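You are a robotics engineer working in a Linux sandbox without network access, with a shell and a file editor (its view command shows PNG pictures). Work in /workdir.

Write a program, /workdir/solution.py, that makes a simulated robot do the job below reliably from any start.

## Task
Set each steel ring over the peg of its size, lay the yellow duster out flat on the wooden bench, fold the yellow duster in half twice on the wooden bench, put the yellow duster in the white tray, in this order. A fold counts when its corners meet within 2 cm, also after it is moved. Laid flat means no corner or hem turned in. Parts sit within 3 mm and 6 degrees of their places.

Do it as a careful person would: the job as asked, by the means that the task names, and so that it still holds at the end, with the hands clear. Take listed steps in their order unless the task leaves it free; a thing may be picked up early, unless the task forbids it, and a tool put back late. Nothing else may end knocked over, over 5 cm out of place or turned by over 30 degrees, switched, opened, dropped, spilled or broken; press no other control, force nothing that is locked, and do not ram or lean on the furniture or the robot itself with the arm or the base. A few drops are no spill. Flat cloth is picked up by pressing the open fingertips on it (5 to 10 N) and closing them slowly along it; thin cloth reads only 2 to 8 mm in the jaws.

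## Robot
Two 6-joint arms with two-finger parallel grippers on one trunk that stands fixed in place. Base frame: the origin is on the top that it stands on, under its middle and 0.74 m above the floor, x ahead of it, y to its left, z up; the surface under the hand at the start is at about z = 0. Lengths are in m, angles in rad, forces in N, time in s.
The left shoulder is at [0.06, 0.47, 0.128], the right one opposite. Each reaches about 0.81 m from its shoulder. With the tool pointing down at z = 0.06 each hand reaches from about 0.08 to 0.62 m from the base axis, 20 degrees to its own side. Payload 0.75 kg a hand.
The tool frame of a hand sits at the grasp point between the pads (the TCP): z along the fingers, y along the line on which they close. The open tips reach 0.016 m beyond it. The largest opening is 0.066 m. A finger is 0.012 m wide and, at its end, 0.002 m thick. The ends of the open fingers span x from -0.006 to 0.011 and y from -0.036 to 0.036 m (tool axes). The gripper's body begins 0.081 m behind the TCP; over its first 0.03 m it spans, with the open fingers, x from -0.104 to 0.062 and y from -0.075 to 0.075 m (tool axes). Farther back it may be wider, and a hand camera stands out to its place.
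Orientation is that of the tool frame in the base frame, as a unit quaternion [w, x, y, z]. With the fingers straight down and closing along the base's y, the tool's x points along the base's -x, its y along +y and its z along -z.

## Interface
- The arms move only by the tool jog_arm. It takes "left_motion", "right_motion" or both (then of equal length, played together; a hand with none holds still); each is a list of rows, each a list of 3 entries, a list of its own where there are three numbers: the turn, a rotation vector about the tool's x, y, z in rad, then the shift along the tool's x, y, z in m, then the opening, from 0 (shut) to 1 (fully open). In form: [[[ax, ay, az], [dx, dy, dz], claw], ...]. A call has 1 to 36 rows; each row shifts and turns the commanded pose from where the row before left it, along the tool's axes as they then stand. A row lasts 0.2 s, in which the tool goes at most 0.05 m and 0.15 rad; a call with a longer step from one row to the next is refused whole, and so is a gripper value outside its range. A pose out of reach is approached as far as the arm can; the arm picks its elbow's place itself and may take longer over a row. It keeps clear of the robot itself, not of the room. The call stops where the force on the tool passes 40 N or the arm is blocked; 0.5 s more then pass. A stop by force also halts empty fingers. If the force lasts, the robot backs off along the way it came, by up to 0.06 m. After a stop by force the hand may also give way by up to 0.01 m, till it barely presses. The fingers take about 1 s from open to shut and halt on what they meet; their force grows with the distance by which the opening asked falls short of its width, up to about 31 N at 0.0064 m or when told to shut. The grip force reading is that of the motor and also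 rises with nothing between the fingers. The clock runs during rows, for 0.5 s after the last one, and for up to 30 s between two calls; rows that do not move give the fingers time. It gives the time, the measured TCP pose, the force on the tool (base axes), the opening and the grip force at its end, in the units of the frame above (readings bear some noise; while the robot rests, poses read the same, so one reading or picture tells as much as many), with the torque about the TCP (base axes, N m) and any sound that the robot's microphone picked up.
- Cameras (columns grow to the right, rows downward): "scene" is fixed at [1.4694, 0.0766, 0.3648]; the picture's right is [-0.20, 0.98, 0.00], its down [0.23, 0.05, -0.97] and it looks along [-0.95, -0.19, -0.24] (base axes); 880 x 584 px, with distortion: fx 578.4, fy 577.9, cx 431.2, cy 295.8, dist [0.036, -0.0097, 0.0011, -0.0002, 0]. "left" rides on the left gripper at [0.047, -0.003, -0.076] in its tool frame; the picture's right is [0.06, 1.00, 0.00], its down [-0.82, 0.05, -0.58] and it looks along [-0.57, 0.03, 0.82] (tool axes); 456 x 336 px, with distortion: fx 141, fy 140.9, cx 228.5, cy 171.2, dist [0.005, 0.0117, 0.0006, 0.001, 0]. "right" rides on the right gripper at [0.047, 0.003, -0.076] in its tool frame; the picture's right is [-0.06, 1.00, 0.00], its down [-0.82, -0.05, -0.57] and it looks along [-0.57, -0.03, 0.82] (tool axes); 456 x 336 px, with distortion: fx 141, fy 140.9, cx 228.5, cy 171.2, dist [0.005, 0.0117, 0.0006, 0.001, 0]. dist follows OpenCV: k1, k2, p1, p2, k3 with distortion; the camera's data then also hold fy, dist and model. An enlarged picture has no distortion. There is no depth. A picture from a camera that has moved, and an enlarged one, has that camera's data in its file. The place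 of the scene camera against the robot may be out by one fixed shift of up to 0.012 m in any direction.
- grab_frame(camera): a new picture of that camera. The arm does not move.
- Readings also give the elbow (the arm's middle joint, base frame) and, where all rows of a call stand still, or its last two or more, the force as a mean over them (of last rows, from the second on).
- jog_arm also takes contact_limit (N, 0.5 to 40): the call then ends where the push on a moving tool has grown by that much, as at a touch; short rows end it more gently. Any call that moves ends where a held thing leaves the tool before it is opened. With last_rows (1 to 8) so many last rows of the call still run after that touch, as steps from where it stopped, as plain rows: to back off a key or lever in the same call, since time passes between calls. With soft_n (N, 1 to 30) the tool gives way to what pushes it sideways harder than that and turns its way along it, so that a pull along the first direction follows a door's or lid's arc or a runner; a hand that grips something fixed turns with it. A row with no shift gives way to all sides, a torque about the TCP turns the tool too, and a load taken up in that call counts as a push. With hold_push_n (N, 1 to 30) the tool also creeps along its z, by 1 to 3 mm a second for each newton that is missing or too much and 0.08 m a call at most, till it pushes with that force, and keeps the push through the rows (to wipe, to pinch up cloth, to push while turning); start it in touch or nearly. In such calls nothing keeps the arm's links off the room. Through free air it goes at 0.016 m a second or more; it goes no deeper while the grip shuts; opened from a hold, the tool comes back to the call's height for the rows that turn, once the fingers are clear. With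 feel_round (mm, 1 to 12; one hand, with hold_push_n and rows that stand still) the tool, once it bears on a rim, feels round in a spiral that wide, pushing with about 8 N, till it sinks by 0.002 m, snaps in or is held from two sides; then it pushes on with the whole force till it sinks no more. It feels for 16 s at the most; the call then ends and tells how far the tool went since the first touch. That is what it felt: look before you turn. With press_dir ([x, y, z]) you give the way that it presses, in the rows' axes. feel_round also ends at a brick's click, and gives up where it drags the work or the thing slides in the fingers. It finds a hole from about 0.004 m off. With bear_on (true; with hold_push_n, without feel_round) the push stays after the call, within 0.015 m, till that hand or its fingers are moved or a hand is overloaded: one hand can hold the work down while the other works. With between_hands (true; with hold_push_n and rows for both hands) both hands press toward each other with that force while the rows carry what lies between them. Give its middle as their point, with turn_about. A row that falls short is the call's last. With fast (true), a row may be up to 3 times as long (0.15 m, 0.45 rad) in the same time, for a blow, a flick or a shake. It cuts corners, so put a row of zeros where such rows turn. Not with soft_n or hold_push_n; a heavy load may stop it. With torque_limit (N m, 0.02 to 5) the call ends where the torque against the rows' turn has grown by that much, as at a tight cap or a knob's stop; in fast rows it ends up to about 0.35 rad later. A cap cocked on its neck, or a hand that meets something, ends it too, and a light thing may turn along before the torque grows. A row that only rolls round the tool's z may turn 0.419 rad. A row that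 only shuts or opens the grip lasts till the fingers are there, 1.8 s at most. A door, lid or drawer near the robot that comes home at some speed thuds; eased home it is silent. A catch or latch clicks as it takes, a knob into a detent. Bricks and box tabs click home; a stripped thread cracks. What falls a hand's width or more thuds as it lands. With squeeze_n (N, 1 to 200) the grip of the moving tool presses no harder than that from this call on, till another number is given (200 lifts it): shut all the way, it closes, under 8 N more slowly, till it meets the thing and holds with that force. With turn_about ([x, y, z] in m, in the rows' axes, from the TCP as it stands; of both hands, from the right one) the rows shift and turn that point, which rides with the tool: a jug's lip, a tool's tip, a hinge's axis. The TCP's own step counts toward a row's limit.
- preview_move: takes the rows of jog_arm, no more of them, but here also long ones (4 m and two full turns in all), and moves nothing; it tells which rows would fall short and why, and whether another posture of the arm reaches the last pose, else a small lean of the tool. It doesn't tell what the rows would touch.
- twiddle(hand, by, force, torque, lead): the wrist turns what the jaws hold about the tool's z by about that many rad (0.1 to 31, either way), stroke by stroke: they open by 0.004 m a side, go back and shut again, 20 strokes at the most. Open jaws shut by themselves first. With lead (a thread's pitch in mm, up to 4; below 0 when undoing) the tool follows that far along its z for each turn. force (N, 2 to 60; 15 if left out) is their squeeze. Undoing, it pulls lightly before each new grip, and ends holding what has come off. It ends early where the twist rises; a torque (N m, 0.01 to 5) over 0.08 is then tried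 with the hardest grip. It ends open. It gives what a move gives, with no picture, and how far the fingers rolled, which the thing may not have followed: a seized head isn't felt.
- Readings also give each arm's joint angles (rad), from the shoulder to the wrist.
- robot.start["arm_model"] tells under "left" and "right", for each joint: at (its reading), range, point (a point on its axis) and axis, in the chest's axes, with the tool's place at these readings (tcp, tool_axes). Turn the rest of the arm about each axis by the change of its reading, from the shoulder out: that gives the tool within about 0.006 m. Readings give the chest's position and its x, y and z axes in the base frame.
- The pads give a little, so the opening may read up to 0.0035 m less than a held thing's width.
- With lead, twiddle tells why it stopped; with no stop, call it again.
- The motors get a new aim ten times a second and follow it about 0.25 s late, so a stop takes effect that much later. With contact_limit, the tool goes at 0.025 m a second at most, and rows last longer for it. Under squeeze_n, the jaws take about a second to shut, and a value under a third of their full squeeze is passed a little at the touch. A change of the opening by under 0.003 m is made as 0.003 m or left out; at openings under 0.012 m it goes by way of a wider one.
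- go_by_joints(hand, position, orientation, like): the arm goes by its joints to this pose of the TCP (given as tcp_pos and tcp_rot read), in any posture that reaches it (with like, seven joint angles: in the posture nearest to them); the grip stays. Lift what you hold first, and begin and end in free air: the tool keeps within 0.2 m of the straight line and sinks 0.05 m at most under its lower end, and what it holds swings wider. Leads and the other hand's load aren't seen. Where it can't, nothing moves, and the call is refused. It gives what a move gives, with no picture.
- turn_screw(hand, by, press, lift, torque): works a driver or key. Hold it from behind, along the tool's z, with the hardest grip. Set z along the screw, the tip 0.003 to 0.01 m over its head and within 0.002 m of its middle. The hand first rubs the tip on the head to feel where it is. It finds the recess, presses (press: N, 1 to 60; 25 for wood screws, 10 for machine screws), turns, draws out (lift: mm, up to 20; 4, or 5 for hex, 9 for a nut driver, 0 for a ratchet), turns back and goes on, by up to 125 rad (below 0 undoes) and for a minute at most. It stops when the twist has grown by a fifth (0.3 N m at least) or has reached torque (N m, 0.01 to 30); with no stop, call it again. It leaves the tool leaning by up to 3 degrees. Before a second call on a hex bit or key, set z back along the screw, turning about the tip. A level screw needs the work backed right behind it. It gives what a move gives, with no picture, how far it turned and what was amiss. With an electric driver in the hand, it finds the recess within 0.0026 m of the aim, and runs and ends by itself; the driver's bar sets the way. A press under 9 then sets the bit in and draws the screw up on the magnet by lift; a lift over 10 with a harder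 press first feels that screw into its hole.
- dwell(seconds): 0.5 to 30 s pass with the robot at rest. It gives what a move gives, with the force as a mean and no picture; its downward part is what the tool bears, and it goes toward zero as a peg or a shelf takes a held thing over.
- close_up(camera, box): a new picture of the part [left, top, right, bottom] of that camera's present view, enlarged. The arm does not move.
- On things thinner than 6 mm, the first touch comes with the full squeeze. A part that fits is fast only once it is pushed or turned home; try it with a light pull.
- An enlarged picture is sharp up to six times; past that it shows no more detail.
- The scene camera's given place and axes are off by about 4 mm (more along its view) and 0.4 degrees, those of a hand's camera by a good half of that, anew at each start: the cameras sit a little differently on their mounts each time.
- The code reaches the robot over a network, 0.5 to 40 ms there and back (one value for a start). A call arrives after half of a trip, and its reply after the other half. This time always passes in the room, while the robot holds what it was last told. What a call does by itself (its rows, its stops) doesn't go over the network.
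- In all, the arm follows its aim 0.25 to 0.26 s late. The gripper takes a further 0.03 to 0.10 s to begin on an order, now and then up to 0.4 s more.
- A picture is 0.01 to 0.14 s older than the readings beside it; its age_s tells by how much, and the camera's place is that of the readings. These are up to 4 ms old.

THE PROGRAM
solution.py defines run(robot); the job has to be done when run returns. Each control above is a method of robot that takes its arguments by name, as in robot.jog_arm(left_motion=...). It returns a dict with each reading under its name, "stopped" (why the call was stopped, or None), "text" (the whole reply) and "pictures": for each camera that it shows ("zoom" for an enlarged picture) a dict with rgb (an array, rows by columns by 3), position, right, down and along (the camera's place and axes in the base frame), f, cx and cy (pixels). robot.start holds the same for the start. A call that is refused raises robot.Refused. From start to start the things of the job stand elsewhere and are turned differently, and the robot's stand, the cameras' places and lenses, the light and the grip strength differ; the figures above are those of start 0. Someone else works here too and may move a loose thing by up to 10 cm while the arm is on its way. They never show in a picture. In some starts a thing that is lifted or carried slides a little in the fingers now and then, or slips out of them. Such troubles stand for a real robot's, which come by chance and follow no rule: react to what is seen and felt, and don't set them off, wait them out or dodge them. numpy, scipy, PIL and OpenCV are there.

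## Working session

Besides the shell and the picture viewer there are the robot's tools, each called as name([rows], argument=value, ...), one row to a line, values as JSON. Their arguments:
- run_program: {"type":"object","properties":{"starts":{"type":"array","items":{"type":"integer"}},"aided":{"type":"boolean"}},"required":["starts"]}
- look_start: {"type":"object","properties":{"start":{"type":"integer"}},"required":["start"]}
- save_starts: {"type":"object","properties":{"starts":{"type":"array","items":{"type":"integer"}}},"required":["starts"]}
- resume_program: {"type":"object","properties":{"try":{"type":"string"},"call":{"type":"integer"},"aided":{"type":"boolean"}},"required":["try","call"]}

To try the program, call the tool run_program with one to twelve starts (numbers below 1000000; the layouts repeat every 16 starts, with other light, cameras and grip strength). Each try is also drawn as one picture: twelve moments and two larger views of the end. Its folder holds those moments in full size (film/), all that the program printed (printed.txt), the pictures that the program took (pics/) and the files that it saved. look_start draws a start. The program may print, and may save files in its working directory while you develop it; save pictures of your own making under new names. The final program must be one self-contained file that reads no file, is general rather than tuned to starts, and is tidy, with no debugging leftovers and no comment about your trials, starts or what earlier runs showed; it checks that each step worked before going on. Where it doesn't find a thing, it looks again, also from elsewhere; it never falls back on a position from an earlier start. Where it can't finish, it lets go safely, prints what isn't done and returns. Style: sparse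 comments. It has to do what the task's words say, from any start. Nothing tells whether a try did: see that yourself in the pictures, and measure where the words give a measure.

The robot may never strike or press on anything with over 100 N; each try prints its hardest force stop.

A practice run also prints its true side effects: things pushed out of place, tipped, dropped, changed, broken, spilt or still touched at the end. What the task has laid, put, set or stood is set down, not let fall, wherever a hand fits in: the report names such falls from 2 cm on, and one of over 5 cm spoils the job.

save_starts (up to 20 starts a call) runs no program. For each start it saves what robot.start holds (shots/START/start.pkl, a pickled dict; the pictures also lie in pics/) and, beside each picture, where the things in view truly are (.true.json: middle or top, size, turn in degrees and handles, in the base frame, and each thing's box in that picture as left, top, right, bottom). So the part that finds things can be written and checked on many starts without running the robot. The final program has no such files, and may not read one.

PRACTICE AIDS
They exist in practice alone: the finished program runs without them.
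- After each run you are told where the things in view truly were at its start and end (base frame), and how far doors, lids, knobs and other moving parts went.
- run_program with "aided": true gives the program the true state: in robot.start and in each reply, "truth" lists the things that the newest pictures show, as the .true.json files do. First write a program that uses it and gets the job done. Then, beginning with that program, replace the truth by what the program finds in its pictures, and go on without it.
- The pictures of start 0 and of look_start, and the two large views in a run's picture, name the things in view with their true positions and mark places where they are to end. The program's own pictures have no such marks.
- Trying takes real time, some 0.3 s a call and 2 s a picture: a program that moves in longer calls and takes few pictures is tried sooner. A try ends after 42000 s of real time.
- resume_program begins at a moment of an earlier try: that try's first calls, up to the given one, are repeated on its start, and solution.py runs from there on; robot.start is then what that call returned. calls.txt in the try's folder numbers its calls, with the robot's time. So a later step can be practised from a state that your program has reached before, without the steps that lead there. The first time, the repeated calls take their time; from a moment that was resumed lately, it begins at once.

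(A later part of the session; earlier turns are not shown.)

```bash
cd /workdir && cat exp/m1.py exp/seq.py exp/ridge3.py exp/util.py exp/off.py build.sh; grep -h -E "^.{0,12}(NIP|TROUBLE)" runs/027_start*/log.txt | head -5; head -c 1500 runs/027_start119/log.txt
```

```text
ORDER = [112, 113, 114, 115, 116, 117, 118, 119, 120, 121, 123, 126]
def variant(i):
    V.update(blunt=7.5, lays=3, skim=0.035, tamp=0.06, down0='topple', tamps=(0.058, 0.063), dwell=3,
             open1=0.045, bias1=(0.01, 0.03)[i % 2], push=8.0, down1=('long', 'topple')[i // 2 % 2],
             open2=(0.052, 0.06)[i // 2 % 2], bias2=(0.02, 0.045)[i % 2], down2=('plain', 'topple')[i // 4 % 2],
             nip=(0.016, 0.022, 0.028)[i % 3], trials=i in (1, 6, 8))
    V['nip push'] = 5.0
    log('V', V)
def run(robot):
    body = Body(robot); DEV['truth'] = robot.start.get('truth'); DEV['limit'] = 100 * 60; i = ORDER.index(START) if START in ORDER else 0
    rings = Rings(body)
    try:
        DEV['simlimit'] = 420
        try: rings.run()
        except Exception: log(traceback.format_exc()); print(traceback.format_exc()[-150:])
        DEV['simlimit'] = 1e9
        log('SEATED', rings.seated, DEV['t'], 'OFF', None if dev_peg(30) is None or rings.stand is None else rings.stand.place[:3] - dev_peg(30))
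        duster = Duster(body, rings.survey, rings.stand.place if rings.stand else np.array([0.41, -0.3]))
        for cycle in range(5):
            variant(i + 13 * cycle); duster.done = False; duster.lays = 0
            if cycle:
                try: duster.spread(duster.overview())
                except Trouble as trouble: log('TROUBLE', trouble); duster.let_go()
            duster.run(); log('DONE', duster.done, DEV['t'])
            if time.time() - _T0 > 82 * 60 or DEV.get('once'): break
    except SystemExit: pass
    except Exception: log(traceback.format_exc()); print(traceback.format_exc()[-150:])
import sys,re,ast,numpy as np
for run in sys.argv[1:]:
    out=[]
    for l in open(run+'/log.txt'):
        if l.startswith('SEATED'): out.append('S%d'%(l.split('}')[0].count(',')+1 if '{' in l else 0))
        if l.startswith('SHEET'): cur=re.match(r'SHEET t=(\d+) folds (\d)',l)
        if l.startswith('DUSTER sheet'):
            c=np.array(ast.literal_eval(re.search(r'own (\[\[.*?\]\])',l).group(1))); D=np.linalg.norm(c[:,None]-c,axis=2)
            f=int(cur.group(2)); x='' if not f else '{%d}'%D.max() if f==2 else '{%d,%d}'%tuple(np.sort(D[np.triu_indices(4,1)])[:2])
            out.append(f"{l.split()[3][1:]}{x}")
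        if l.startswith('PINCH'): out.append(dict(first='q',trail='t',apex='a',pair='p',middle='m',fold1='F',fold2='G',stow='S')[l.split()[1]]+('!' if 'FAIL' in l else '')+(l.split()[-2] if l.split()[1] in('fold2','stow') else ''))
        if l.startswith('IRON'): out.append('i')
        if l.startswith('SHORT'): out.append('short')
        if l.startswith('TROUBLE') and out: out.append('<'+' '.join(l.split()[1:])[-14:]+'>')
        if l.startswith('DONE'): out.append('DONE@%d\n     '%float(l.split()[2]))
    s=' '.join(out); s=re.sub(r'(p|F) \1(?=[ \n])',r'\1',s); s=re.sub(r'(<[^>]*> )\1+',lambda m:m.group(1)+'x%d '%(len(m.group(0))//len(m.group(1))),s); s=re.sub(r'(?<=\bi) (?=i)','',s).replace('q t a','qta')
    print(run.split('start')[-1],s)
import re,sys,numpy as np
np.set_printoptions(linewidth=200)
for d in sys.argv[1:]:
    L=open(d+'/log.txt').read().split('\n'); V={}
    for i,l in enumerate(L):
        if l.startswith('V '): V=eval(l[2:])
        if l.startswith('DUSTER'): last=np.array(eval(re.search(r'own (\[\[.*?\]\])',l)[1]))
        if l.startswith('RIDGE fold2'):
            m=re.match(r'RIDGE (\w+) (\w+) along (\[.*?\]) across (\[.*?\]) gap (\d+) M (.*)',l); al,ac=np.array(eval(m[3])),np.array(eval(m[4]))
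            if m[2]=='before': b=(al,ac,m[6]); continue
            o=np.lexsort((last[:,2],np.sign(ac)))
            P=[re.search(r'off (\[.*?\]) roll (\S+) tilt (\S+) F (\S+) w (\S+)',x).groups() for x in L[i:i+14] if x.startswith('PINCH')]
            print(d.split('start')[-1],'o',V['open2'],V['push'],'z',last[o,2],'al',b[0][o],'d',(al-b[0])[o],'ac',b[1][o],'d',(ac-b[1])[o],' | '.join(f'{p[1]} F{p[3]} w{p[4]}' for p in P), b[2])
import pickle, cv2, numpy as np, sys, glob, os
from PIL import Image, ImageDraw
def load(run):
    if not run.startswith('/'): run='/workdir/runs/'+run
    L=[]
    with open(run+'/log.pkl','rb') as f:
        while True:
            try: e=pickle.load(f)
            except Exception: break
            L.append(e)
    return L
def pic(e):
    return dict(e['pic'],rgb=cv2.imdecode(np.frombuffer(e['png'],np.uint8),1))
def grid(items,out='/tmp/a.png',cols=6,w=300,aspect=0.7):
    if os.path.exists(out): os.remove(out)
    h=int(w*aspect); m=Image.new('RGB',(w*cols,h*((len(items)+cols-1)//cols)))
    for k,it in enumerate(items):
        if it is None: continue
        rgb,t=it; i=Image.fromarray(rgb); s=min(w/i.width,h/i.height); i=i.resize((int(i.width*s),int(i.height*s)),Image.LANCZOS); ImageDraw.Draw(i).text((3,3),t,fill=(0,255,0)); m.paste(i,(k%cols*w,k//cols*h))
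    m.save(out)
if __name__=='__main__':
    # util.py cols w tagregex runs...
    import re
    cols,w,rx=int(sys.argv[1]),int(sys.argv[2]),sys.argv[3]; items=[]
    for r in sys.argv[4:]:
        r=os.path.basename(r.rstrip('/'))
        row=[(pic(e)['rgb'],f"{r.split('start')[-1]}:{e['n']} {e['tag']}") for e in load(r) if re.search(rx,e['tag']+'#'+str(e['n'])+'#'+e['cam'])]
        items+=row+([None]*(-len(row)%cols) if len(row)>cols//2 else [])
    grid(items,cols=cols,w=w)
"""offline helpers: exec(open('/workdir/exp/off.py').read())"""
import sys,time,os,pickle,json; sys.path.insert(0,'/workdir/exp')
from util import *
def log(*a): pass
exec(open('/workdir/src/core.py').read()+open('/workdir/src/see.py').read()+open('/workdir/src/sheet.py').read())
NM={'eight':8,'twelve':12,'sixteen':16,'twenty':20,'twenty-four':24,'thirty':30}
def truth(e): return {NM[t['name'].split()[0]]:t for t in e['truth'] or [] if 'setting ring' in t['name']}
def thing(e,name): return ([t for t in e['truth'] or [] if name in t['name']]+[None])[0]
def hands(s):
    st=pickle.load(open(f'/workdir/shots/{s%16}/start.pkl','rb')); return {k:Hand(k,st) for k in ('left','right')}
def view(e,H):
    h=H[e['cam']]; h.read(e['read'])
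    if 'errors' in e: h.errors=e['errors']
    return View(pic(e),h)
def dot(im,v,p,c=(0,255,0),r=3):
    for u in v.project(np.atleast_2d(p)): cv2.circle(im,(int(u[0]),int(u[1])),r,c,-1)
def drawn(v,s,scale=1):
    im=cv2.resize(v.rgb,None,fx=scale,fy=scale)
    cv2.polylines(im,[(v.project(s.outline)*scale).astype(np.int32)],True,(255,0,255),1)
    for c in s.corners:
        u=(v.project(c.tip)*scale).astype(int); w=(v.project(c.tip+c.inward*.02)*scale).astype(int); cv2.line(im,tuple(map(int,u)),tuple(map(int,w)),(0,0,255),2); cv2.putText(im,f'{c.flaw:.1f}',tuple(map(int,u)),0,.6,(0,0,0),2)
    return im
def middle_of(v): return v.ground(np.array(v.rgb.shape[1::-1])/2.,0.)
np.set_printoptions(precision=4,suppress=True,linewidth=200)
#!/bin/sh
# build.sh MAIN
cd /workdir && cat src/core.py src/dev.py src/see.py src/sheet.py src/rings.py src/cloth.py $1 > solution.py
NIP before flaw 14 in [18, 22, 14, 32] side [-25, 15, 14, 32] z [4, 1, 5, 1] spread 58 w 65.6 top 0.03
NIP shut flaw 14 in [-8, -8, -14, 2] side [-3, -1, -1, 2] z [12, 7, 7, 0] spread 16 w 2.7 top 0.029
NIP after flaw 0 in [16, 16, 4, 234] side [-14, -8, 6, 24] z [16, 5, 11, 1] spread 231 w 65.9 top 0.047
NIP before flaw 5 in [17, 27, 0, 3] side [1, 24, 5, 10] z [1, 1, 3, 1] spread 34 w 66.0 top 0.022
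NIP shut flaw 5 in [-1, 7, -25, 2] side [1, -3, -3, 2] z [10, 0, 24, 22] spread 31 w 2.5 top 0.029
  [8s t=3.4 #1] L [0.3, 0.33, 0.23, -0.529, -0.0, 0.0] e [0.9, -2.1, -0.6][7, -3, -3] F [5.1, -3.4, 2.8] w 66.0 R [0.52, -0.297, 0.267, 1.3, 0.12, -0.0] e [0.1, -1.9, -3.8][-9, -19, 4] F [-12.0, -3.3, -6.0] w 66.0
  pic 0 right survey
  pic 1 right spot
   ring 8 [ 0.4774 -0.1984  0.0199] 2 0.94
  pic 2 right spot
   ring 16 [ 0.555  -0.1921  0.0218] 1 0.95
  pic 3 right spot
   ring 24 [ 0.4811 -0.0765  0.005 ] 2 0.92
   survey misses [0.0276 0.1   ] 2
   pegs {30: 0.82, 24: 0.8, 20: 0.74, 16: 0.67, 12: 0.75, 8: 0.73}
   survey misses [0.2663 0.877 ] 8
MARKS stand [ 0.4139 -0.3021  0.043  -0.0141] {8: [4.0, -4.0, -4.0], 16: [3.0, -4.0, -4.0]}
   errors left [0. 0. 0. 0. 0. 0. 0. 0. 0. 0. 0. 0. 0. 0. 0.]
   errors right [ 0.  -0.6  0.6 -0.3 22.8  1.9 -0.  -0.   0.8 -0.4  0.2  0.  -0.   0.  -0.2]
  [26s t=7.7 #6] R [0.294, -0.152, 0.27, 0.3, -0.0, 0.0] e [1.4, 2.7, -10.3][7, -7, -32] F [5.6, 7.6, 3.8] w 66.0
  pic 4 right survey
  pic 5 right spot
   ring 24 [ 0.4757 -0.0833  0.0179] 3 0.94
  pic 6 right spot
   ring 20 [ 0.3881 -0.1406  0.0278] 4 0.94
  pic 7 right spot
   ring 16 [ 0.553  -0.1976  0.03  ] 3 0.92
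  pic 8 right spot
   ring 8 [0.5951 0.0863 0.0183] 41 0.82
   survey misses [0.311  0.9494] 11
   pegs {}
   survey misses [0.3109 0.9502] 11
MARKS stand [ 0.417  -0.291   0.043   0.0001] {8: [5.0, 9.0, -3.0], 16: [5.0, 9.0, -1.0], 24: [2.0, 8.0, 3.0], 20: [3.0, 9.0, -1.0]}
   errors left [0. 0. 0. 0. 0. 0. 0. 0. 0. 0. 0. 0. 0. 0. 0.]
   errors right [ 0.   0.7  0.9
```

```bash
cd /workdir && sed -i "s/stow='S')/stow='S',again='A')/" exp/seq.py && python3 exp/seq.py runs/027_start*; for d in runs/027_start*; do echo "== $d"; grep -h -E "^(NIP|V )" $d/log.txt | sed -E "s/^V .*'down1': '(\w+)', 'open2': ([0-9.]+), 'bias2': ([0-9.]+), 'down2': '(\w+)', 'nip': ([0-9.]+).*/V \1 o2 \2 b2 \3 \4 nip \5/"; done
```

```text
112 S6 .23 qta ii .6 p ii .6 p ii .61 p ii .0 i .0 F .51{10,10} G2.4 G1.6 .26{58} S2.7 .29{231} m .31 q short .32 qta! a .59 p p
113 S6 .27 qta ii .99 F .5{4,9} G2.8 G2.5 .28{33} S2.5 .28{214} DONE@557
      m .22 q! qta ii .98 i .98 p ii .99 i .99 p p! p!
114 S6 .26 q! q short .32 qta ii .92 i .93 p ii .97 F .51{8,17} G8.7 G2.7 .28{93} S1.8 .41{245} m .17 qta i .52 qta
115 S6 .26 q short .26 qta ii .98 i .98 F .51{4,13} G2.7 G2.7 .27{34} S2.7 .29{229} m .32 qta ii .97 i .96 F .51{16,24} G3.0 G2.7 .27{55}
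116 S6 .29 qta ii .97 ii .98 p ii .0 i .98 p ii .0 i .0 F .51{4,6} G2.9 G3.4 .26{23} S2.7 .24{20} DONE@673
      m .26 qta ii .95 i .96 p ii
117 S6 .28 qta ii .87 q t <d corner shows> .38 qta ii .99 ii .99 p ii .99 i .99 p ii .99 i .0 p ii .98 F F! < pinched there> .88 i .89 p ii .99
118 S6 .23 qta ii .96 i .97 p ii .99 i .98 p ii .99 F .51{6,8} G9.0 G2.2 .3{74} S3.4 .31{234} m .33 q t <d corner shows> .39 p ii .78 p p
119 S6 .24 qta ii .97 F .5{1,3} G1.9 G8.7 .37{205} m .36 qta ii .98 F .52{19,31} G5.0 G2.5 .27{30} S3.4 A .25{24} DONE@782
     
120 S6 .24 qta ii .98 F .51{7,11} G9.8 G7.6 .35{203} m .22 q short .26 qta <rm was held up> .45 p ii .78 q short .44 p ii .73 p ii .0
121 S6 .27 qta ii .84 p ii .98 i .0 F .52{3,17} G2.0 G1.9 .36{224} m .3 qta ii .97 F .51{7,13} G2.6 G1.7 .25{71} S2.0 .29{221} m
123 S6 .26 q short .34 qta ii .99 F .51{8,8} G2.8 G7.8 .27{47} S2.8 .3{231} m .24 qta ii .95 i .95 p ii .98 F .5{4,9} G9.6 G9.0 .35{189} m .37 p p
126 S6 .26 qta ii .99 i .99 p ii .98 i .0 p ii .0 F .51{8,8} G2.2 G8.3 .26{34} S3.8 .29{240} m .28 q t <t where it was> .29 qta .47 q t <d corner shows> .62
== runs/027_start112
V long o2 0.052 b2 0.02 plain nip 0.016
NIP before flaw 14 in [18, 22, 14, 32] side [-25, 15, 14, 32] z [4, 1, 5, 1] spread 58 w 65.6 top 0.03
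NIP shut flaw 14 in [-8, -8, -14, 2] side [-3, -1, -1, 2] z [12, 7, 7, 0] spread 16 w 2.7 top 0.029
NIP after flaw 0 in [16, 16, 4, 234] side [-14, -8, 6, 24] z [16, 5, 11, 1] spread 231 w 65.9 top 0.047
== runs/027_start113
V long o2 0.052 b2 0.045 plain nip 0.022
NIP before flaw 5 in [17, 27, 0, 3] side [1, 24, 5, 10] z [1, 1, 3, 1] spread 34 w 66.0 top 0.022
NIP shut flaw 5 in [-1, 7, -25, 2] side [1, -3, -3, 2] z [10, 0, 24, 22] spread 31 w 2.5 top 0.029
NIP after flaw 0 in [21, 207, -3, 22] side [-14, 42, 5, -3] z [12, 26, 36, 32] spread 214 w 66.0 top 0.046
V topple o2 0.06 b2 0.02 topple nip 0.028
== runs/027_start114
V topple o2 0.06 b2 0.02 plain nip 0.028
NIP before flaw 30 in [39, 34, 25, 24] side [-51, 3, 41, -26] z [1, 5, 11, 1] spread 93 w 66.0 top 0.031
NIP shut flaw 30 in [-22, -8, -24, -31] side [-17, 6, 66, 2] z [1, 24, 12, 2] spread 83 w 1.8 top 0.031
NIP after flaw 0 in [217, 10, 247, 235] side [-30, 17, 80, 23] z [15, 5, 1, 1] spread 246 w 65.4 top 0.05
== runs/027_start115
V topple o2 0.06 b2 0.045 plain nip 0.016
NIP before flaw 6 in [6, 11, 11, 23] side [-7, -5, -3, 23] z [4, 2, 2, 1] spread 34 w 66.1 top 0.026
NIP shut flaw 6 in [-15, 1, -4, 2] side [2, -1, -1, -3] z [14, 0, 10, 0] spread 17 w 2.7 top 0.032
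NIP after flaw 0 in [10, 23, 22, 239] side [9, 7, -1, 19] z [24, 8, 17, 16] spread 229 w 65.7 top 0.044
NIP before flaw 10 in [9, 13, 16, 47] side [10, -2, -18, 27] z [1, 5, 3, 1] spread 56 w 66.1 top 0.021
== runs/027_start116
V long o2 0.052 b2 0.02 topple nip 0.022
NIP before flaw 5 in [-2, 7, -4, 0] side [-10, 12, 9, 4] z [1, 2, 5, 1] spread 24 w 65.4 top 0.02
NIP shut flaw 5 in [-21, -15, -27, -15] side [-3, 0, 1, -3] z [22, 6, 18, 23] spread 13 w 2.7 top 0.034
NIP after flaw 0 in [-2, 11, -5, 3] side [-8, -2, -2, -9] z [20, 11, 24, 21] spread 16 w 65.9 top 0.032
V long o2 0.052 b2 0.045 plain nip 0.028
== runs/027_start117
V long o2 0.052 b2 0.045 topple nip 0.028
== runs/027_start118
V topple o2 0.06 b2 0.02 topple nip 0.016
NIP before flaw 17 in [14, 36, 13, 19] side [-8, 51, 22, -19] z [1, 16, 1, 1] spread 73 w 65.9 top 0.035
NIP shut flaw 17 in [-15, 5, -19, -13] side [3, 46, 4, 2] z [10, 17, 4, 9] spread 48 w 3.5 top 0.038
NIP after flaw 0 in [10, 239, 4, 5] side [0, 19, 19, 2] z [9, 9, 12, 10] spread 235 w 65.9 top 0.048
== runs/027_start119
V topple o2 0.06 b2 0.045 topple nip 0.022
NIP before flaw 8 in [10, 18, 1, 2] side [26, 17, -2, 5] z [1, 4, 1, 1] spread 30 w 66.0 top 0.029
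NIP shut flaw 8 in [-18, -13, -27, -15] side [5, 6, 0, 5] z [9, 28, 20, 23] spread 15 w 3.4 top 0.037
NIP after flaw 0 in [5, 10, -6, 3] side [15, 1, -2, -1] z [8, 33, 28, 25] spread 20 w 65.7 top 0.041
NIP before flaw -10 in [0, 5, -11, -3] side [23, 9, 6, 8] z [8, 33, 28, 25] spread 20 w 65.7 top 0.041
NIP shut flaw -10 in [-9, -5, -23, -12] side [3, 2, 0, 3] z [11, 46, 33, 30] spread 18 w 1.5 top 0.051
NIP after flaw 0 in [4, 6, -7, 0] side [-2, -11, -12, -11] z [7, 30, 24, 22] spread 15 w 65.4 top 0.038
== runs/027_start120
V long o2 0.052 b2 0.02 plain nip 0.028
== runs/027_start121
V long o2 0.052 b2 0.045 plain nip 0.016
NIP before flaw 3 in [1, 8, 5, 66] side [-2, 1, 3, 27] z [9, 3, 1, 1] spread 71 w 65.8 top 0.028
NIP shut flaw 3 in [-6, -4, -12, 48] side [-3, -3, -1, 28] z [12, 9, 5, 2] spread 67 w 4.4 top 0.026
NIP after flaw 0 in [17, 16, 16, 232] side [4, -1, -3, 43] z [23, 14, 11, 32] spread 221 w 66.0 top 0.051
== runs/027_start123
V topple o2 0.06 b2 0.02 plain nip 0.022
NIP before flaw 6 in [15, 21, 7, 25] side [-8, -22, -3, 26] z [2, 4, 1, 5] spread 48 w 65.6 top 0.031
NIP shut flaw 6 in [-4, -4, -18, -4] side [-1, -1, 2, 15] z [25, 10, 13, 7] spread 19 w 2.8 top 0.035
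NIP after flaw 0 in [19, 17, 10, 241] side [14, -1, 2, 21] z [15, 12, 7, 20] spread 231 w 66.0 top 0.041
== runs/027_start126
V topple o2 0.06 b2 0.045 plain nip 0.028
NIP before flaw 9 in [5, 17, 8, 9] side [8, 22, -8, -11] z [6, 8, 6, 6] spread 34 w 65.6 top 0.032
NIP shut flaw 9 in [-25, -16, -25, -18] side [5, 29, -4, -3] z [13, 8, 20, 20] spread 34 w 4.2 top 0.03
NIP after flaw 0 in [0, 235, -3, 0] side [6, 34, -1, -4] z [18, 21, 29, 26] spread 241 w 65.6 top 0.053
```

```bash
cd /workdir; python3 exp/seq.py runs/026_start* | cut -c1-260; cat exp/folds.py exp/folds2.py | head -40
```

```text
100 S6 .29 qta ii .98 F .5{8,14} G3.0 G6.2 .25{16} S2.6 .26{24} DONE@433
      m .22 qta ii .98 F .51{4,10} G1.8 G3.0 .28{75} S8.0 .29{88} m .33 qta ii .98 i
101 S6 .28 q t <d corner shows> .3 <t where it was> .3 m .24 qta ii .98 i .98 p ii .99 F .5{9,15} G2.6 G2.2 .28{31} S2.2 .28{34} DONE@695
      m .33 q short .39 p ii .44 q short .39 q t
102 S6 .23 q t <d corner shows> .47 qta ii .96 i .95 q <rm was held up> .24 m! < pinched there> .25 m .26 q <rm was held up> .23 q! qta ii .85 p ii .94 i .94 p ii .9 <arm is held up> .9 <arm is held up> .9 m .21 q
103 S6 .24 qta <rm was held up> .36 qta ii .0 i .0 F .51{7,23} G2.1 G1.6 .26{27} S1.6 S2.8 .27{57} DONE@523
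      m .32 q short .39 qta! a ii .83 p ii .99 F .53{6,7} G2.8 G2.5
104 S6 .24 qta ii .97 i .98 p ii .99 F .51{4,8} G2.0 G2.6 .3{90} S1.7 .3{93} m .3 qta ii .0 F .51{4,11} G2.9 G2.4 .27{28} S2.7 .27{34} DONE@787
     
105 S6 .27 qta i .81 qta ii .9 i .91 p ii .97 ii .96 p ii .99 F .51{2,12} G2.7 G7.4 .27{29} S9.0 .28{32} DONE@823
     
106 S6 .28 qta ii .92 p ii .97 F .53{12,25} G2.0 G2.0 .36{204} m .22 q short .32 qta ii .97 ii .96 p ii .96 ii .96 p ii .97 F F
109 S6 .28 q! q short .28 qta ii .99 i .0 p ii .0 F .52{4,9} G2.0 G2.6 .28{53} S1.7 .3{71} DONE@618
      m .33 q short .46 qta ii .85 p ii .85 p ii
96 S6 .23 qta i .85 p i .93 ii .95 <arm is held up> .95 <arm is held up> .95 m .21 qta ii .97 i .99 p ii .98 F .51{9,13} G2.5 G2.0 .26{30} S1.5 S2.2 .27{48} DONE@819
     
97 S6 .27 qta ii .98 i .98 F .5{5,11} G2.1 G2.3 .29{85} S1.8 .29{84} DONE@506
      m .31 qta ii .82 p ii .82 p ii .98 F .5{13,22} G1.8 G1.8 .34{212}
98 S6 .26 qta ii .94 i .97 p ii .0 i .0 p ii .0 i .0 p ii .0 F .53{5,12} G2.2 G2.8 .27{29} S2.5 .28{37} DONE@712
      m .35 qta <rm was held up> .66 p ii .97 i .97 p p
99 S6 .26 q t! <t where it was> .43 q t <d corner shows> .39 m .21 q <rm was held up> .22 qta ii .95 i .94 F .52{13,28} G3.1 G1.7 .26{40} S2.4 .26{38} DONE@577
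      m .49 qta ii .98 i .98 F .49{3,7} G2.7 G2.0
import sys,re,ast,numpy as np
np.set_printoptions(precision=0,suppress=True,linewidth=220)
def own(l): return np.array(ast.literal_eval(re.search(r'own (\[\[.*?\]\])',l).group(1)))
def f(v): return '%d,%d,%d'%tuple(v) if len(v)==3 else '%d,%d'%tuple(v)
for run in sys.argv[1:]:
    L=open(run+'/log.txt').read().split('\n'); V=None; last=None
    for i,l in enumerate(L):
        if l.startswith('V '): V=ast.literal_eval(l[2:])
        if l.startswith('DUSTER sheet'): last=own(l)
        if l.startswith('DUSTER down fold1'):
            d=own(l); nxt=[m for m in L[i:] if m.startswith('DUSTER sheet')][:1]
            if not nxt: continue
            a=own(nxt[0])
            far=np.argsort(-last[:,0])[:2]; near=np.argsort(last[:,0])[:2]
            far=far[np.argsort(-last[far,1])]; near=near[np.argsort(-last[near,1])]
            W=[m.split()[-2] for m in L[i-4:i] if m.startswith('DOWN')]; W=[m.split()[-1] for m in L[i-4:i] if m.startswith('DOWN')]
            print(run.split('start')[-1],V.get('release'),' | '.join(f"{s} w{W[k]} slid {f((d[near[k]]-last[near[k]])[:2])} down {f(d[far[k]]-d[near[k]])} after {f(a[far[k]]-a[near[k]])}" for k,s in enumerate('LR')))
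import sys,re,ast,numpy as np
def own(l): return np.array(ast.literal_eval(re.search(r'own (\[\[.*?\]\])',l).group(1)))
def f(v): return '%3d,%3d,%3d'%tuple(v)
for run in sys.argv[1:]:
    L=open(run+'/log.txt').read().split('\n'); V={}; last=None
    for i,l in enumerate(L):
        if l.startswith('V '): V=ast.literal_eval(l[2:])
        if l.startswith('DUSTER sheet'): last=own(l)
        if l.startswith('DUSTER down fold2'):
            d=own(l); nxt=[m for m in L[i:] if m.startswith('DUSTER sheet')][:1]
            if not nxt: continue
            a=own(nxt[0]); k=np.argsort(-np.linalg.norm(a-last,axis=1)); m,s=k[:2],k[2:]
            m=m[np.argsort(-last[m,2])]; s=s[np.argsort(-last[s,2])]
            P=[x for x in L[:i] if x.startswith('PINCH fold2')][-1].split()
            print(run.split('start')[-1],{q:V[q] for q in V if q in('aside','second','aside2','open2')},'w',P[-2],'moving',f(last[m[0]]-last[m[1]]),'->',f(d[m[0]]-d[m[1]]),'->',f(a[m[0]]-a[m[1]]),'| static',f(last[s[0]]-last[s[1]]),'->',f(a[s[0]]-a[s[1]]),'slid',f(a[s].mean(0)-last[s].mean(0)),'| gap',f(a[m].mean(0)-a[s].mean(0)))
```

```bash
cd /workdir && python3 exp/util.py 5 380 'state2' runs/027_start* && python3 -c "
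from PIL import Image; i=Image.open('/tmp/a.png'); print(i.size)"
```

```text
(1900, 1862)
```

View /tmp/a.png

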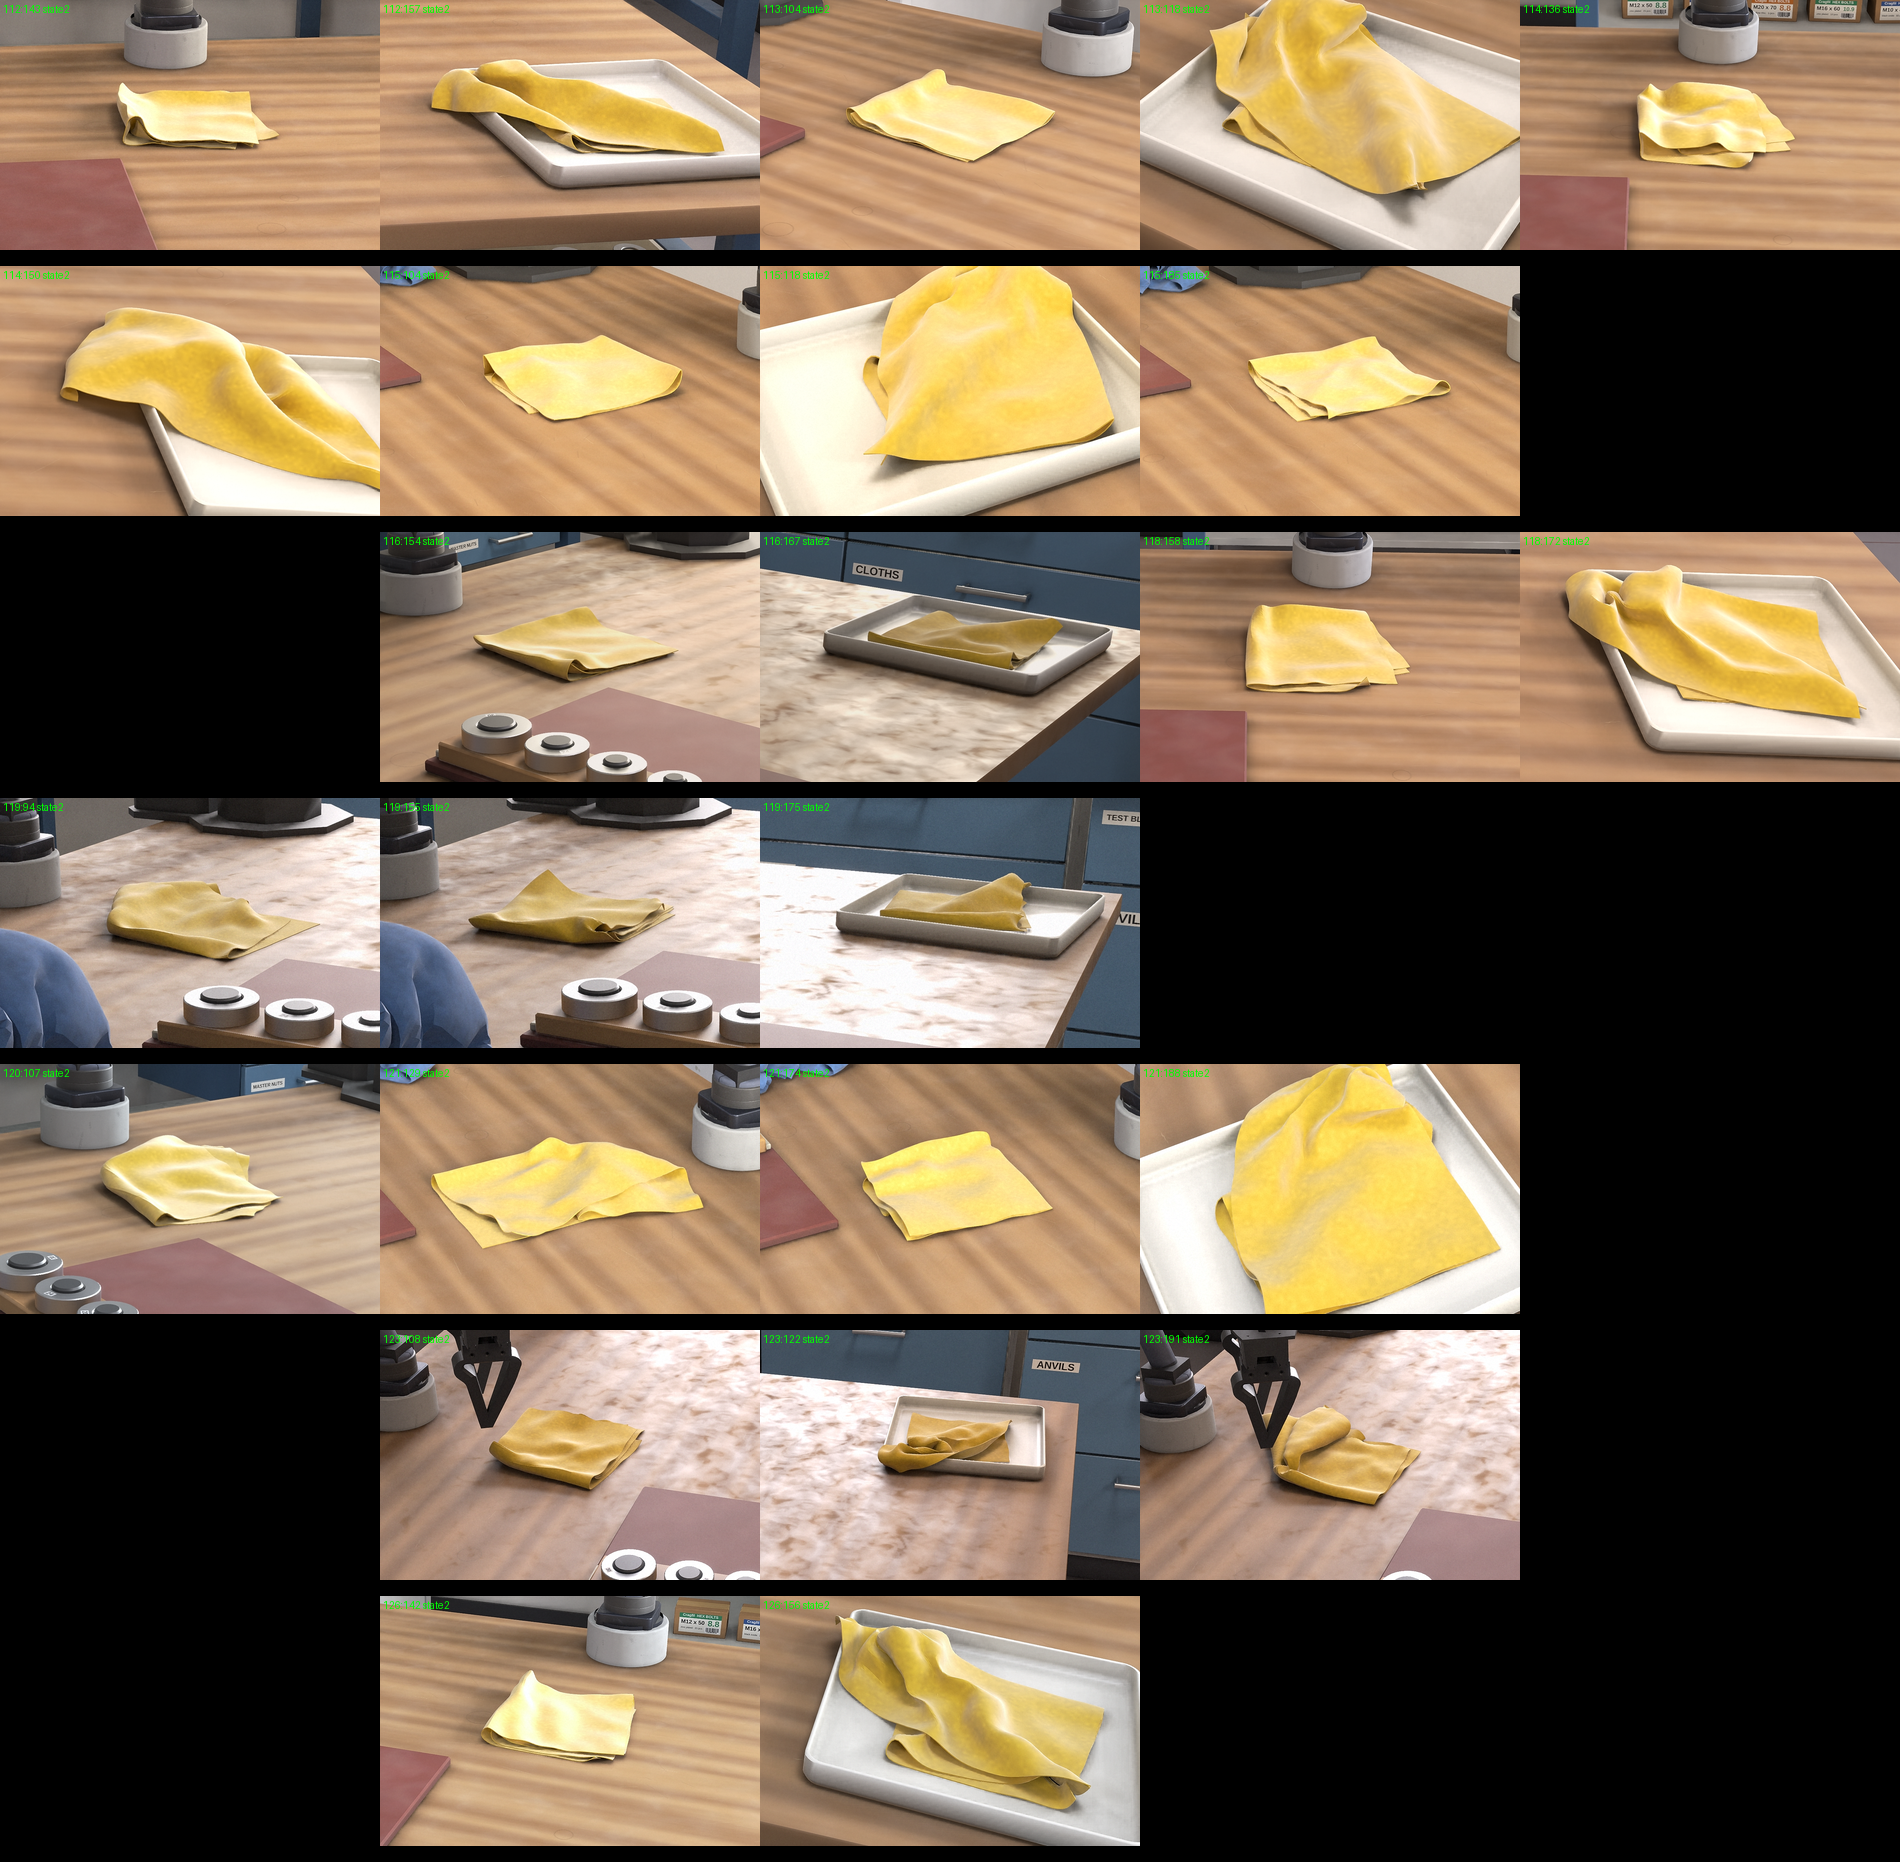

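```bash
cd /workdir && python3 exp/folds2.py runs/022_start* runs/023_start* 2>&1 | cut -c1-220; echo; python3 exp/folds2.py runs/026_start* runs/027_start* 2>&1 | cut -c1-220
```

```text
48 {'aside': 0.07, 'second': 0.042} w 0.9 moving -10,  2,  7 -> -12,-141,  1 ->  -9,-144,  0 | static -11, -7,  5 -> -11, -6,  6 slid  -5,-15,  0 | gap  15,137,  0
48 {'aside': 0.07, 'second': 0.042} w 2.9 moving  -3, -9,  2 -> -15, -3, -1 -> -10, -4, -1 | static -10,  0,  3 -> -10,  2,  1 slid  -2, -1, -4 | gap   1,  9,  8
51 {'aside': 0.07, 'second': 0.042} w 2.0 moving -10,-27, 13 -> -42,-26, 17 -> -29,-37, 16 | static -24, -8,  1 -> -24,-10,  2 slid   0, -5,  0 | gap  21, 58, 12
54 {'aside': 0.07, 'second': 0.042} w 1.9 moving -21, -4, 13 ->  35,-106, 36 ->  -6,-172,  5 | static  17, 14, 10 ->  17, 14,  6 slid  -1,  1, -2 | gap  11, 76,  0
54 {'aside': 0.07, 'second': 0.042} w 2.3 moving   7,  2, 10 ->  -5,-12, -5 ->  11,-14,-11 | static  17, -6,  4 ->  15, -5,  7 slid  -1,  4, -2 | gap -12, -8,  3
56 {'aside': 0.07, 'second': 0.048} w 2.9 moving   8,-13, 14 ->   5,-12, 27 ->   7, -5,-15 | static   1, -6,  4 ->   2, -7,  0 slid  -2,  2, -3 | gap   3,  4,  5
56 {'aside': 0.07, 'second': 0.042} w 2.6 moving   0,-19, 11 ->   3, -7, -5 ->   5,-11, -6 | static -36,-11,  1 -> -38,-10,  6 slid  -2,  1, -3 | gap  -8, 15,  0
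57 {'aside': 0.07, 'second': 0.048} w 9.7 moving   5,-16, 10 ->  85,-91, 23 ->  86,-98, 11 | static   5, 13, 10 ->   1,  8,  6 slid   0,  6, -3 | gap  19,110, -3
57 {'aside': 0.07, 'second': 0.048} w 1.8 moving  48,-17, 10 ->  57,-135, 47 ->  55,-161,  5 | static  26, 28,  8 ->  12, 23,  6 slid  -8, -7, -1 | gap  33, 56,-17
57 {'aside': 0.07, 'second': 0.048} w 1.8 moving -13,-17, 11 ->  40,  9,-35 ->  53, 13, -3 | static  11,  5,  4 ->  11,  3,  4 slid  -1,  1, -1 | gap  39, 14, -2
59 {'aside': 0.07, 'second': 0.048} w 1.8 moving -13,  0,  8 -> -11,-200, 21 -> -22,-221,  0 | static   9, 13, 16 ->  -1,  7, 12 slid  -6, -4, -6 | gap  29, 86, -6
59 {'aside': 0.07, 'second': 0.048} w 2.9 moving  -5,-12,  8 ->  -7, -5, 19 ->  -6, -6,-13 | static  -1, -3, 11 ->   0, -3,  8 slid   0,  2, -1 | gap  -1, 17, 16
60 {'aside': 0.07, 'second': 0.042} w 2.2 moving  -8,-19,  9 ->   7,-14,-23 ->   8, -6,-16 | static -15,  7, 17 -> -25,  7, 12 slid  -4,  3, -2 | gap   8, 13, 11
61 {'aside': 0.07, 'second': 0.042} w 2.2 moving   2,-15, 12 -> -17, 17,-12 ->   8, 21,  2 | static   1, -5,  0 ->   0, -4,  0 slid   0,  3,  0 | gap   4, 31, 13
62 {'aside': 0.07, 'second': 0.042} w 1.5 moving  -1,-18,  8 ->  31,-113,  7 ->  21,-112,  5 | static  -9, -4,  5 ->  -9, -5,  3 slid   0, -1, -1 | gap  -9,101,  0
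62 {'aside': 0.07, 'second': 0.042} w 1.8 moving  -6, 15,  5 ->  29,-32,  0 ->  27,-32,  1 | static   3, 20, 15 ->   1, 20, 12 slid  -1, -3, -1 | gap  34, 28, -3
64 {'aside': 0.04, 'second': 0.046, 'aside2': 0.068} w 2.3 moving  -7, -3,  4 ->  -9,  1,  0 -> -10,  9, -5 | static -15,  1,  3 -> -22,  3, -3 slid -21, -1, -3 | gap  20,  2,  8
64 {'aside': 0.052, 'second': 0.04, 'aside2': 0.068} w 2.2 moving  -6,  9,  0 ->  24, 40, 32 ->  16,  0, 38 | static   5,-12,  6 ->   3, -4,  0 slid   0, -3,  2 | gap  22,  4, 22
67 {'aside': 0.052, 'second': 0.046, 'aside2': 0.068} w 0.0 moving -29,-22,  4 -> -26,-25,  0 ->  44,-120, 14 | static   0,  4,  8 ->   4, 10, 14 slid   2,  3,  3 | gap -11,105,  3
67 {'aside': 0.052, 'second': 0.046, 'aside2': 0.068} w 2.1 moving -29,-22,  4 ->  61,-120, 46 ->  44,-120, 14 | static   0,  4,  8 ->   4, 10, 14 slid   2,  3,  3 | gap -11,105,  3
67 {'aside': 0.052, 'second': 0.046, 'aside2': 0.068} w 3.2 moving  -1,-16,  6 ->   2,-20, 16 ->   0, -1,-14 | static  -3,  6,  2 ->  -4,  6,  0 slid  -3,  0, -1 | gap   7,  1,  8
69 {'aside': 0.04, 'second': 0.04, 'aside2': 0.068} w 2.3 moving -10,-15,  7 ->  12,-34, -7 ->   8,-41,  2 | static -21, 36,  0 -> -21, 38,-10 slid   3, 11, -2 | gap  21,-21, 11
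69 {'aside': 0.052, 'second': 0.046, 'aside2': 0.068} w 4.6 moving   9,-20,  1 ->  10, -3,  2 ->  10,  1,  1 | static  37, -7,  6 ->  40,-10, -6 slid   2, -2, -4 | gap -14,  3,  7
70 {'aside': 0.052, 'second': 0.04, 'aside2': 0.068} w 0.0 moving -25,-35,  0 -> -23,-35,  2 ->  -3,-50,-10 | static -46, -6, 10 -> -43,  3, 12 slid  -2, -8, -1 | gap -13, 45,  2
70 {'aside': 0.052, 'second': 0.04, 'aside2': 0.068} w 3.1 moving -25,-35,  0 ->  -9,-38, -5 ->  -3,-50,-10 | static -46, -6, 10 -> -43,  3, 12 slid  -2, -8, -1 | gap -13, 45,  2
70 {'aside': 0.052, 'second': 0.04, 'aside2': 0.068} w 3.1 moving  -1,-11, 19 -> -15,-21, 21 -> -13,-26,-21 | static  -2,-12,  0 ->  -4, -9,  0 slid   1,  3, -2 | gap  -2,  0, 16
72 {'aside': 0.04, 'second': 0.04, 'aside2': 0.068} w 8.3 moving -33,  3,  5 -> -39, 87,-70 -> -52, 69,-64 | static   1, 12, 11 ->  -1, 10,  6 slid  -2,  5, -2 | gap  35,129, 29
72 {'aside': 0.04, 'second': 0.04, 'aside2': 0.068} w 4.3 moving   0, -2,  2 ->   4,  3,  7 ->   1,-14, -9 | static -19, 12, 26 -> -32, 12,  4 slid  -8,  3,-11 | gap -15,  4, 11
73 {'aside': 0.052, 'second': 0.04, 'aside2': 0.068} w 0.0 moving -26,-23,  1 -> -22,-24,  1 ->  52,-163, 40 | static  -1,  3,  1 ->  -1,  3,  1 slid  -1, -1, -1 | gap   2, 94, 21
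73 {'aside': 0.052, 'second': 0.04, 'aside2': 0.068} w 2.1 moving -26,-23,  1 ->  49,-150, 35 ->  52,-163, 40 | static  -1,  3,  1 ->  -1,  3,  1 slid  -1, -1, -1 | gap   2, 94, 21
73 {'aside': 0.052, 'second': 0.04, 'aside2': 0.068} w 2.7 moving  -9,-22, 12 ->  16,-41,-14 -> -13,-66, -2 | static  -9,-16,  6 ->  -7,-15,  9 slid   0,  5, -2 | gap  48, 17,  3
74 {'aside': 0.04, 'second': 0.04, 'aside2': 0.068} w 2.6 moving  -5, -2,  0 ->  -8,  0, -1 ->  -1,-39,-14 | static  32, 32, 17 ->  28, 26,  8 slid  -5,  1, -7 | gap  15,-24, 14
75 {'aside': 0.052, 'second': 0.04, 'aside2': 0.068} w 4.6 moving  10,-14, 12 ->   1,-11, 21 ->   3, -6,-17 | static -14,  7, 17 -> -13,  6,  6 slid  -1,  2, -5 | gap  -4,  9, 11
75 {'aside': 0.04, 'second': 0.04, 'aside2': 0.068} w 3.4 moving   6, -8, 15 ->  -2, -8, 20 ->   0, -7,-17 | static   7, -1, 17 ->   1, -3,  5 slid  -5,  4, -6 | gap   5,  5, 11
76 {'aside': 0.04, 'second': 0.046, 'aside2': 0.068} w 2.8 moving   7,-29,  1 -> -14,-25, 10 ->   7, 15, -6 | static  -1, 32,  6 ->  -3, 32,  4 slid  -2,  0, -1 | gap   8,-20,  3
77 {'aside': 0.04, 'second': 0.046, 'aside2': 0.068} w 8.9 moving -24,-11,  3 -> -27,-52, -1 -> -27,-27,-23 | static   8, -5,  9 ->   2, -6,  2 slid  -3,  2, -3 | gap  21,  7, 10
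78 {'aside': 0.052, 'second': 0.046, 'aside2': 0.068} w 2.1 moving  24, 23,  0 ->  25, 37, -8 ->  16, 18,  5 | static  16, 18,  9 ->  17, 18,  5 slid  -1,  9,  2 | gap  35, -7, 20
79 {'aside': 0.052, 'second': 0.046, 'aside2': 0.068} w 3.0 moving  29,-12,  8 ->  14,-35, 19 ->  19, -3,-13 | static  40,  1, 10 ->  44, -2, -1 slid   1,  0, -7 | gap  -4,  0, 10
79 {'aside': 0.04, 'second': 0.04, 'aside2': 0.068} w 2.0 moving  19,-26, 34 -> -10,-37, 50 ->  49,  5,-41 | static  18, 19, 17 ->  19, 14,  1 slid  -1,  5, -9 | gap  32, 26, 22
79 {'aside': 0.04, 'second': 0.04, 'aside2': 0.068} w 2.2 moving  19,-26, 34 ->  47,-16,-32 ->  49,  5,-41 | static  18, 19, 17 ->  19, 14,  1 slid  -1,  5, -9 | gap  32, 26, 22

100 {'open2': 0.05} w 6.2 moving   5,  5,  4 ->  10,  9, -4 ->  10,  9, -4 | static  -1,-14,  1 ->  -1,-16,  2 slid  26, 80,  3 | gap   0,  0, -3
100 {'open2': 0.05} w 3.0 moving   4,  9,  3 ->  75,  8,  0 ->  75,  7,  0 | static  -1, -3,  3 -> -27,  2,  7 slid -10, 73, -2 | gap  -4,  0, -5
101 {'open2': 0.05} w 2.2 moving   5,-15,  2 ->   3, 18,  0 ->   3, 18,  0 | static   0, -7,  6 ->  28, 13, -8 slid  20, 81, -1 | gap  -4,  2,-11
103 {'open2': 0.046} w 1.6 moving   4, -1,  6 ->   2, 16,  0 ->   2, 16,  0 | static  21,-11,  2 ->  27, -3,  1 slid  19, 69,  0 | gap  10,  1, -1
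104 {'open2': 0.046} w 2.6 moving  -1,  8,  0 -> -60,-68, -1 -> -59,-68, -1 | static   4, -2,  0 ->  64, 38,  1 slid -12, 49,  0 | gap -11, 16,  0
104 {'open2': 0.046} w 2.4 moving  -3, -6,  9 -> -10, 24,  0 -> -10, 24,  0 | static   4,  2,  1 ->  22, 15, -3 slid  29, 77,  2 | gap  -7,  6, -9
105 {'open2': 0.046} w 7.4 moving  -2,  2,  0 ->  -9,-10,  0 ->  -9,-10,  0 | static   1, 12,  4 ->  -3, 18, -1 slid  19, 67,  4 | gap  11, 11, -5
106 {'open2': 0.046} w 2.0 moving   6,-10,  5 -> 171, 24,  0 -> 172, 21,  0 | static  18,-17,  5 -> 141, 46,  1 slid -34, 45, -2 | gap -46, 12,  0
109 {'open2': 0.046} w 2.6 moving  -1,  9,  0 ->  -8,-31, -4 ->  -8,-31, -4 | static   4, -2,  1 ->  46, 27, -8 slid  -9, 52,  4 | gap  -5, 16, -3
96 {'open2': 0.046} w 2.0 moving   5, -9,  8 ->  12, 26,  0 ->  12, 26,  0 | static   5, -8,  1 ->   3, -3,  1 slid  18, 63,  1 | gap   7, 13, -4
97 {'open2': 0.046} w 2.3 moving  -1, -5,  0 -> -84,-17, -3 -> -84,-18, -3 | static   5, 10,  2 ->  45, 39, -2 slid  -3, 55, -2 | gap  -7, 27,  0
97 {'open2': 0.05} w 1.8 moving  -2, 13,  1 -> -118,-12, -1 -> -118,-12, -1 | static  14,-17,  2 -> 204, 53,-26 slid -56, 48, 12 | gap  22, 29,-12
98 {'open2': 0.046} w 2.8 moving  -4,-12,  1 ->  -7, 22,  2 ->  -8, 24,  0 | static   4, -4,  0 ->  12,  9,  0 slid  27, 74,  0 | gap  -9, 12,  1
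99 {'open2': 0.05} w 1.7 moving  -5, 11,  5 ->  -5,-24,  0 ->  -5,-23,  0 | static -26, -8,  7 -> -26, -4, 11 slid  22, 69,  2 | gap  10, 15, -5
112 {'open2': 0.052} w 1.6 moving   4,  9,  4 ->   6,  4,  5 ->   5,  6,  4 | static   2,  7,  7 ->  26,-52, -3 slid  -5,130, -2 | gap  12, -4,  0
113 {'open2': 0.052} w 2.5 moving   8,-296,  0 -> -17, -3,  0 -> -17, -3,  0 | static   6,-293,  6 ->  -6,-33, -2 slid  11,-10, -3 | gap  -3,  9, -1
114 {'open2': 0.06} w 2.7 moving -51,285,  3 ->  14,-28,  3 ->  14,-28,  4 | static -39,285,  1 -> -75, 55,-10 slid -28,-18,  4 | gap  -2,  6, -3
115 {'open2': 0.06} w 2.7 moving   0,  4,  1 ->   2,  5,  2 ->   2,  5,  2 | static   1, 13,  5 ->  10,-27, -1 slid  -9,126, -2 | gap  -5, 17,  1
115 {'open2': 0.06} w 2.7 moving -11, 12,  1 -> -14,  9,  0 -> -13, 10, -2 | static  -1, 24,  5 -> -16,-39,  0 slid  -9, 93, -3 | gap  -9, 30,  3
116 {'open2': 0.052} w 3.4 moving   6,  1,  1 ->   6, -2,  5 ->   6, -2,  4 | static  -2, -4,  0 ->  -6, 23, -1 slid  21,136,  0 | gap   7, -1,  1
118 {'open2': 0.06} w 2.2 moving   5,-301,  0 -> -28, 15,  0 -> -26, 15,  0 | static -11,288,  0 -> -51, 52,-15 slid -29, -5,  7 | gap   0, 16, -7
119 {'open2': 0.06} w 8.7 moving  35,-290,  0 ->  54,-45,  0 ->  60,-39,  0 | static -36,287,  1 -> -29, -4,  1 slid  -1,-23, -1 | gap -150, 48,  0
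119 {'open2': 0.06} w 2.5 moving   2,-19,  1 ->   1,-27,  2 ->   3,-26,  3 | static  14, 22, 17 -> -11, 20,  0 slid -21,127,-13 | gap  -8,  3,  1
120 {'open2': 0.052} w 7.6 moving -32,295,  0 -> -83, 63,  0 -> -84, 65,  0 | static -33,287,  2 ->   4, 43,  4 slid  -5,-41, -3 | gap -138, 44, -2
121 {'open2': 0.052} w 1.9 moving -130,268,  0 -> -74,112,  0 -> -75,112,  0 | static -126,258, 11 -> -30,  4, 11 slid   9,-48, -3 | gap -168,-19, -5
121 {'open2': 0.052} w 1.7 moving   3,  4,  5 ->   3,  7,  6 ->   3,  7,  6 | static  -2,  7, 11 -> -29,-59,  0 slid -38, 70, -6 | gap  13, 32,  5
123 {'open2': 0.06} w 7.8 moving  -4, -7,  1 -> -13,  6,  2 -> -14,  6,  2 | static   2, -8,  0 ->  -7, 33, -4 slid   0,109,  1 | gap -19, 17,  0
123 {'open2': 0.06} w 9.0 moving  28,-288,  2 -> -175, -4, -1 -> -175, -4, -1 | static  39,-296,  3 -> 151,-78, -2 slid -63, 21, -1 | gap -26,-42,  0
126 {'open2': 0.06} w 8.3 moving -28,301,  4 -> -14,  9,  0 -> -15,  8,  0 | static -32,285,  3 -> -21, 27, -2 slid  -7,-12,  4 | gap   0,  8, -1
```

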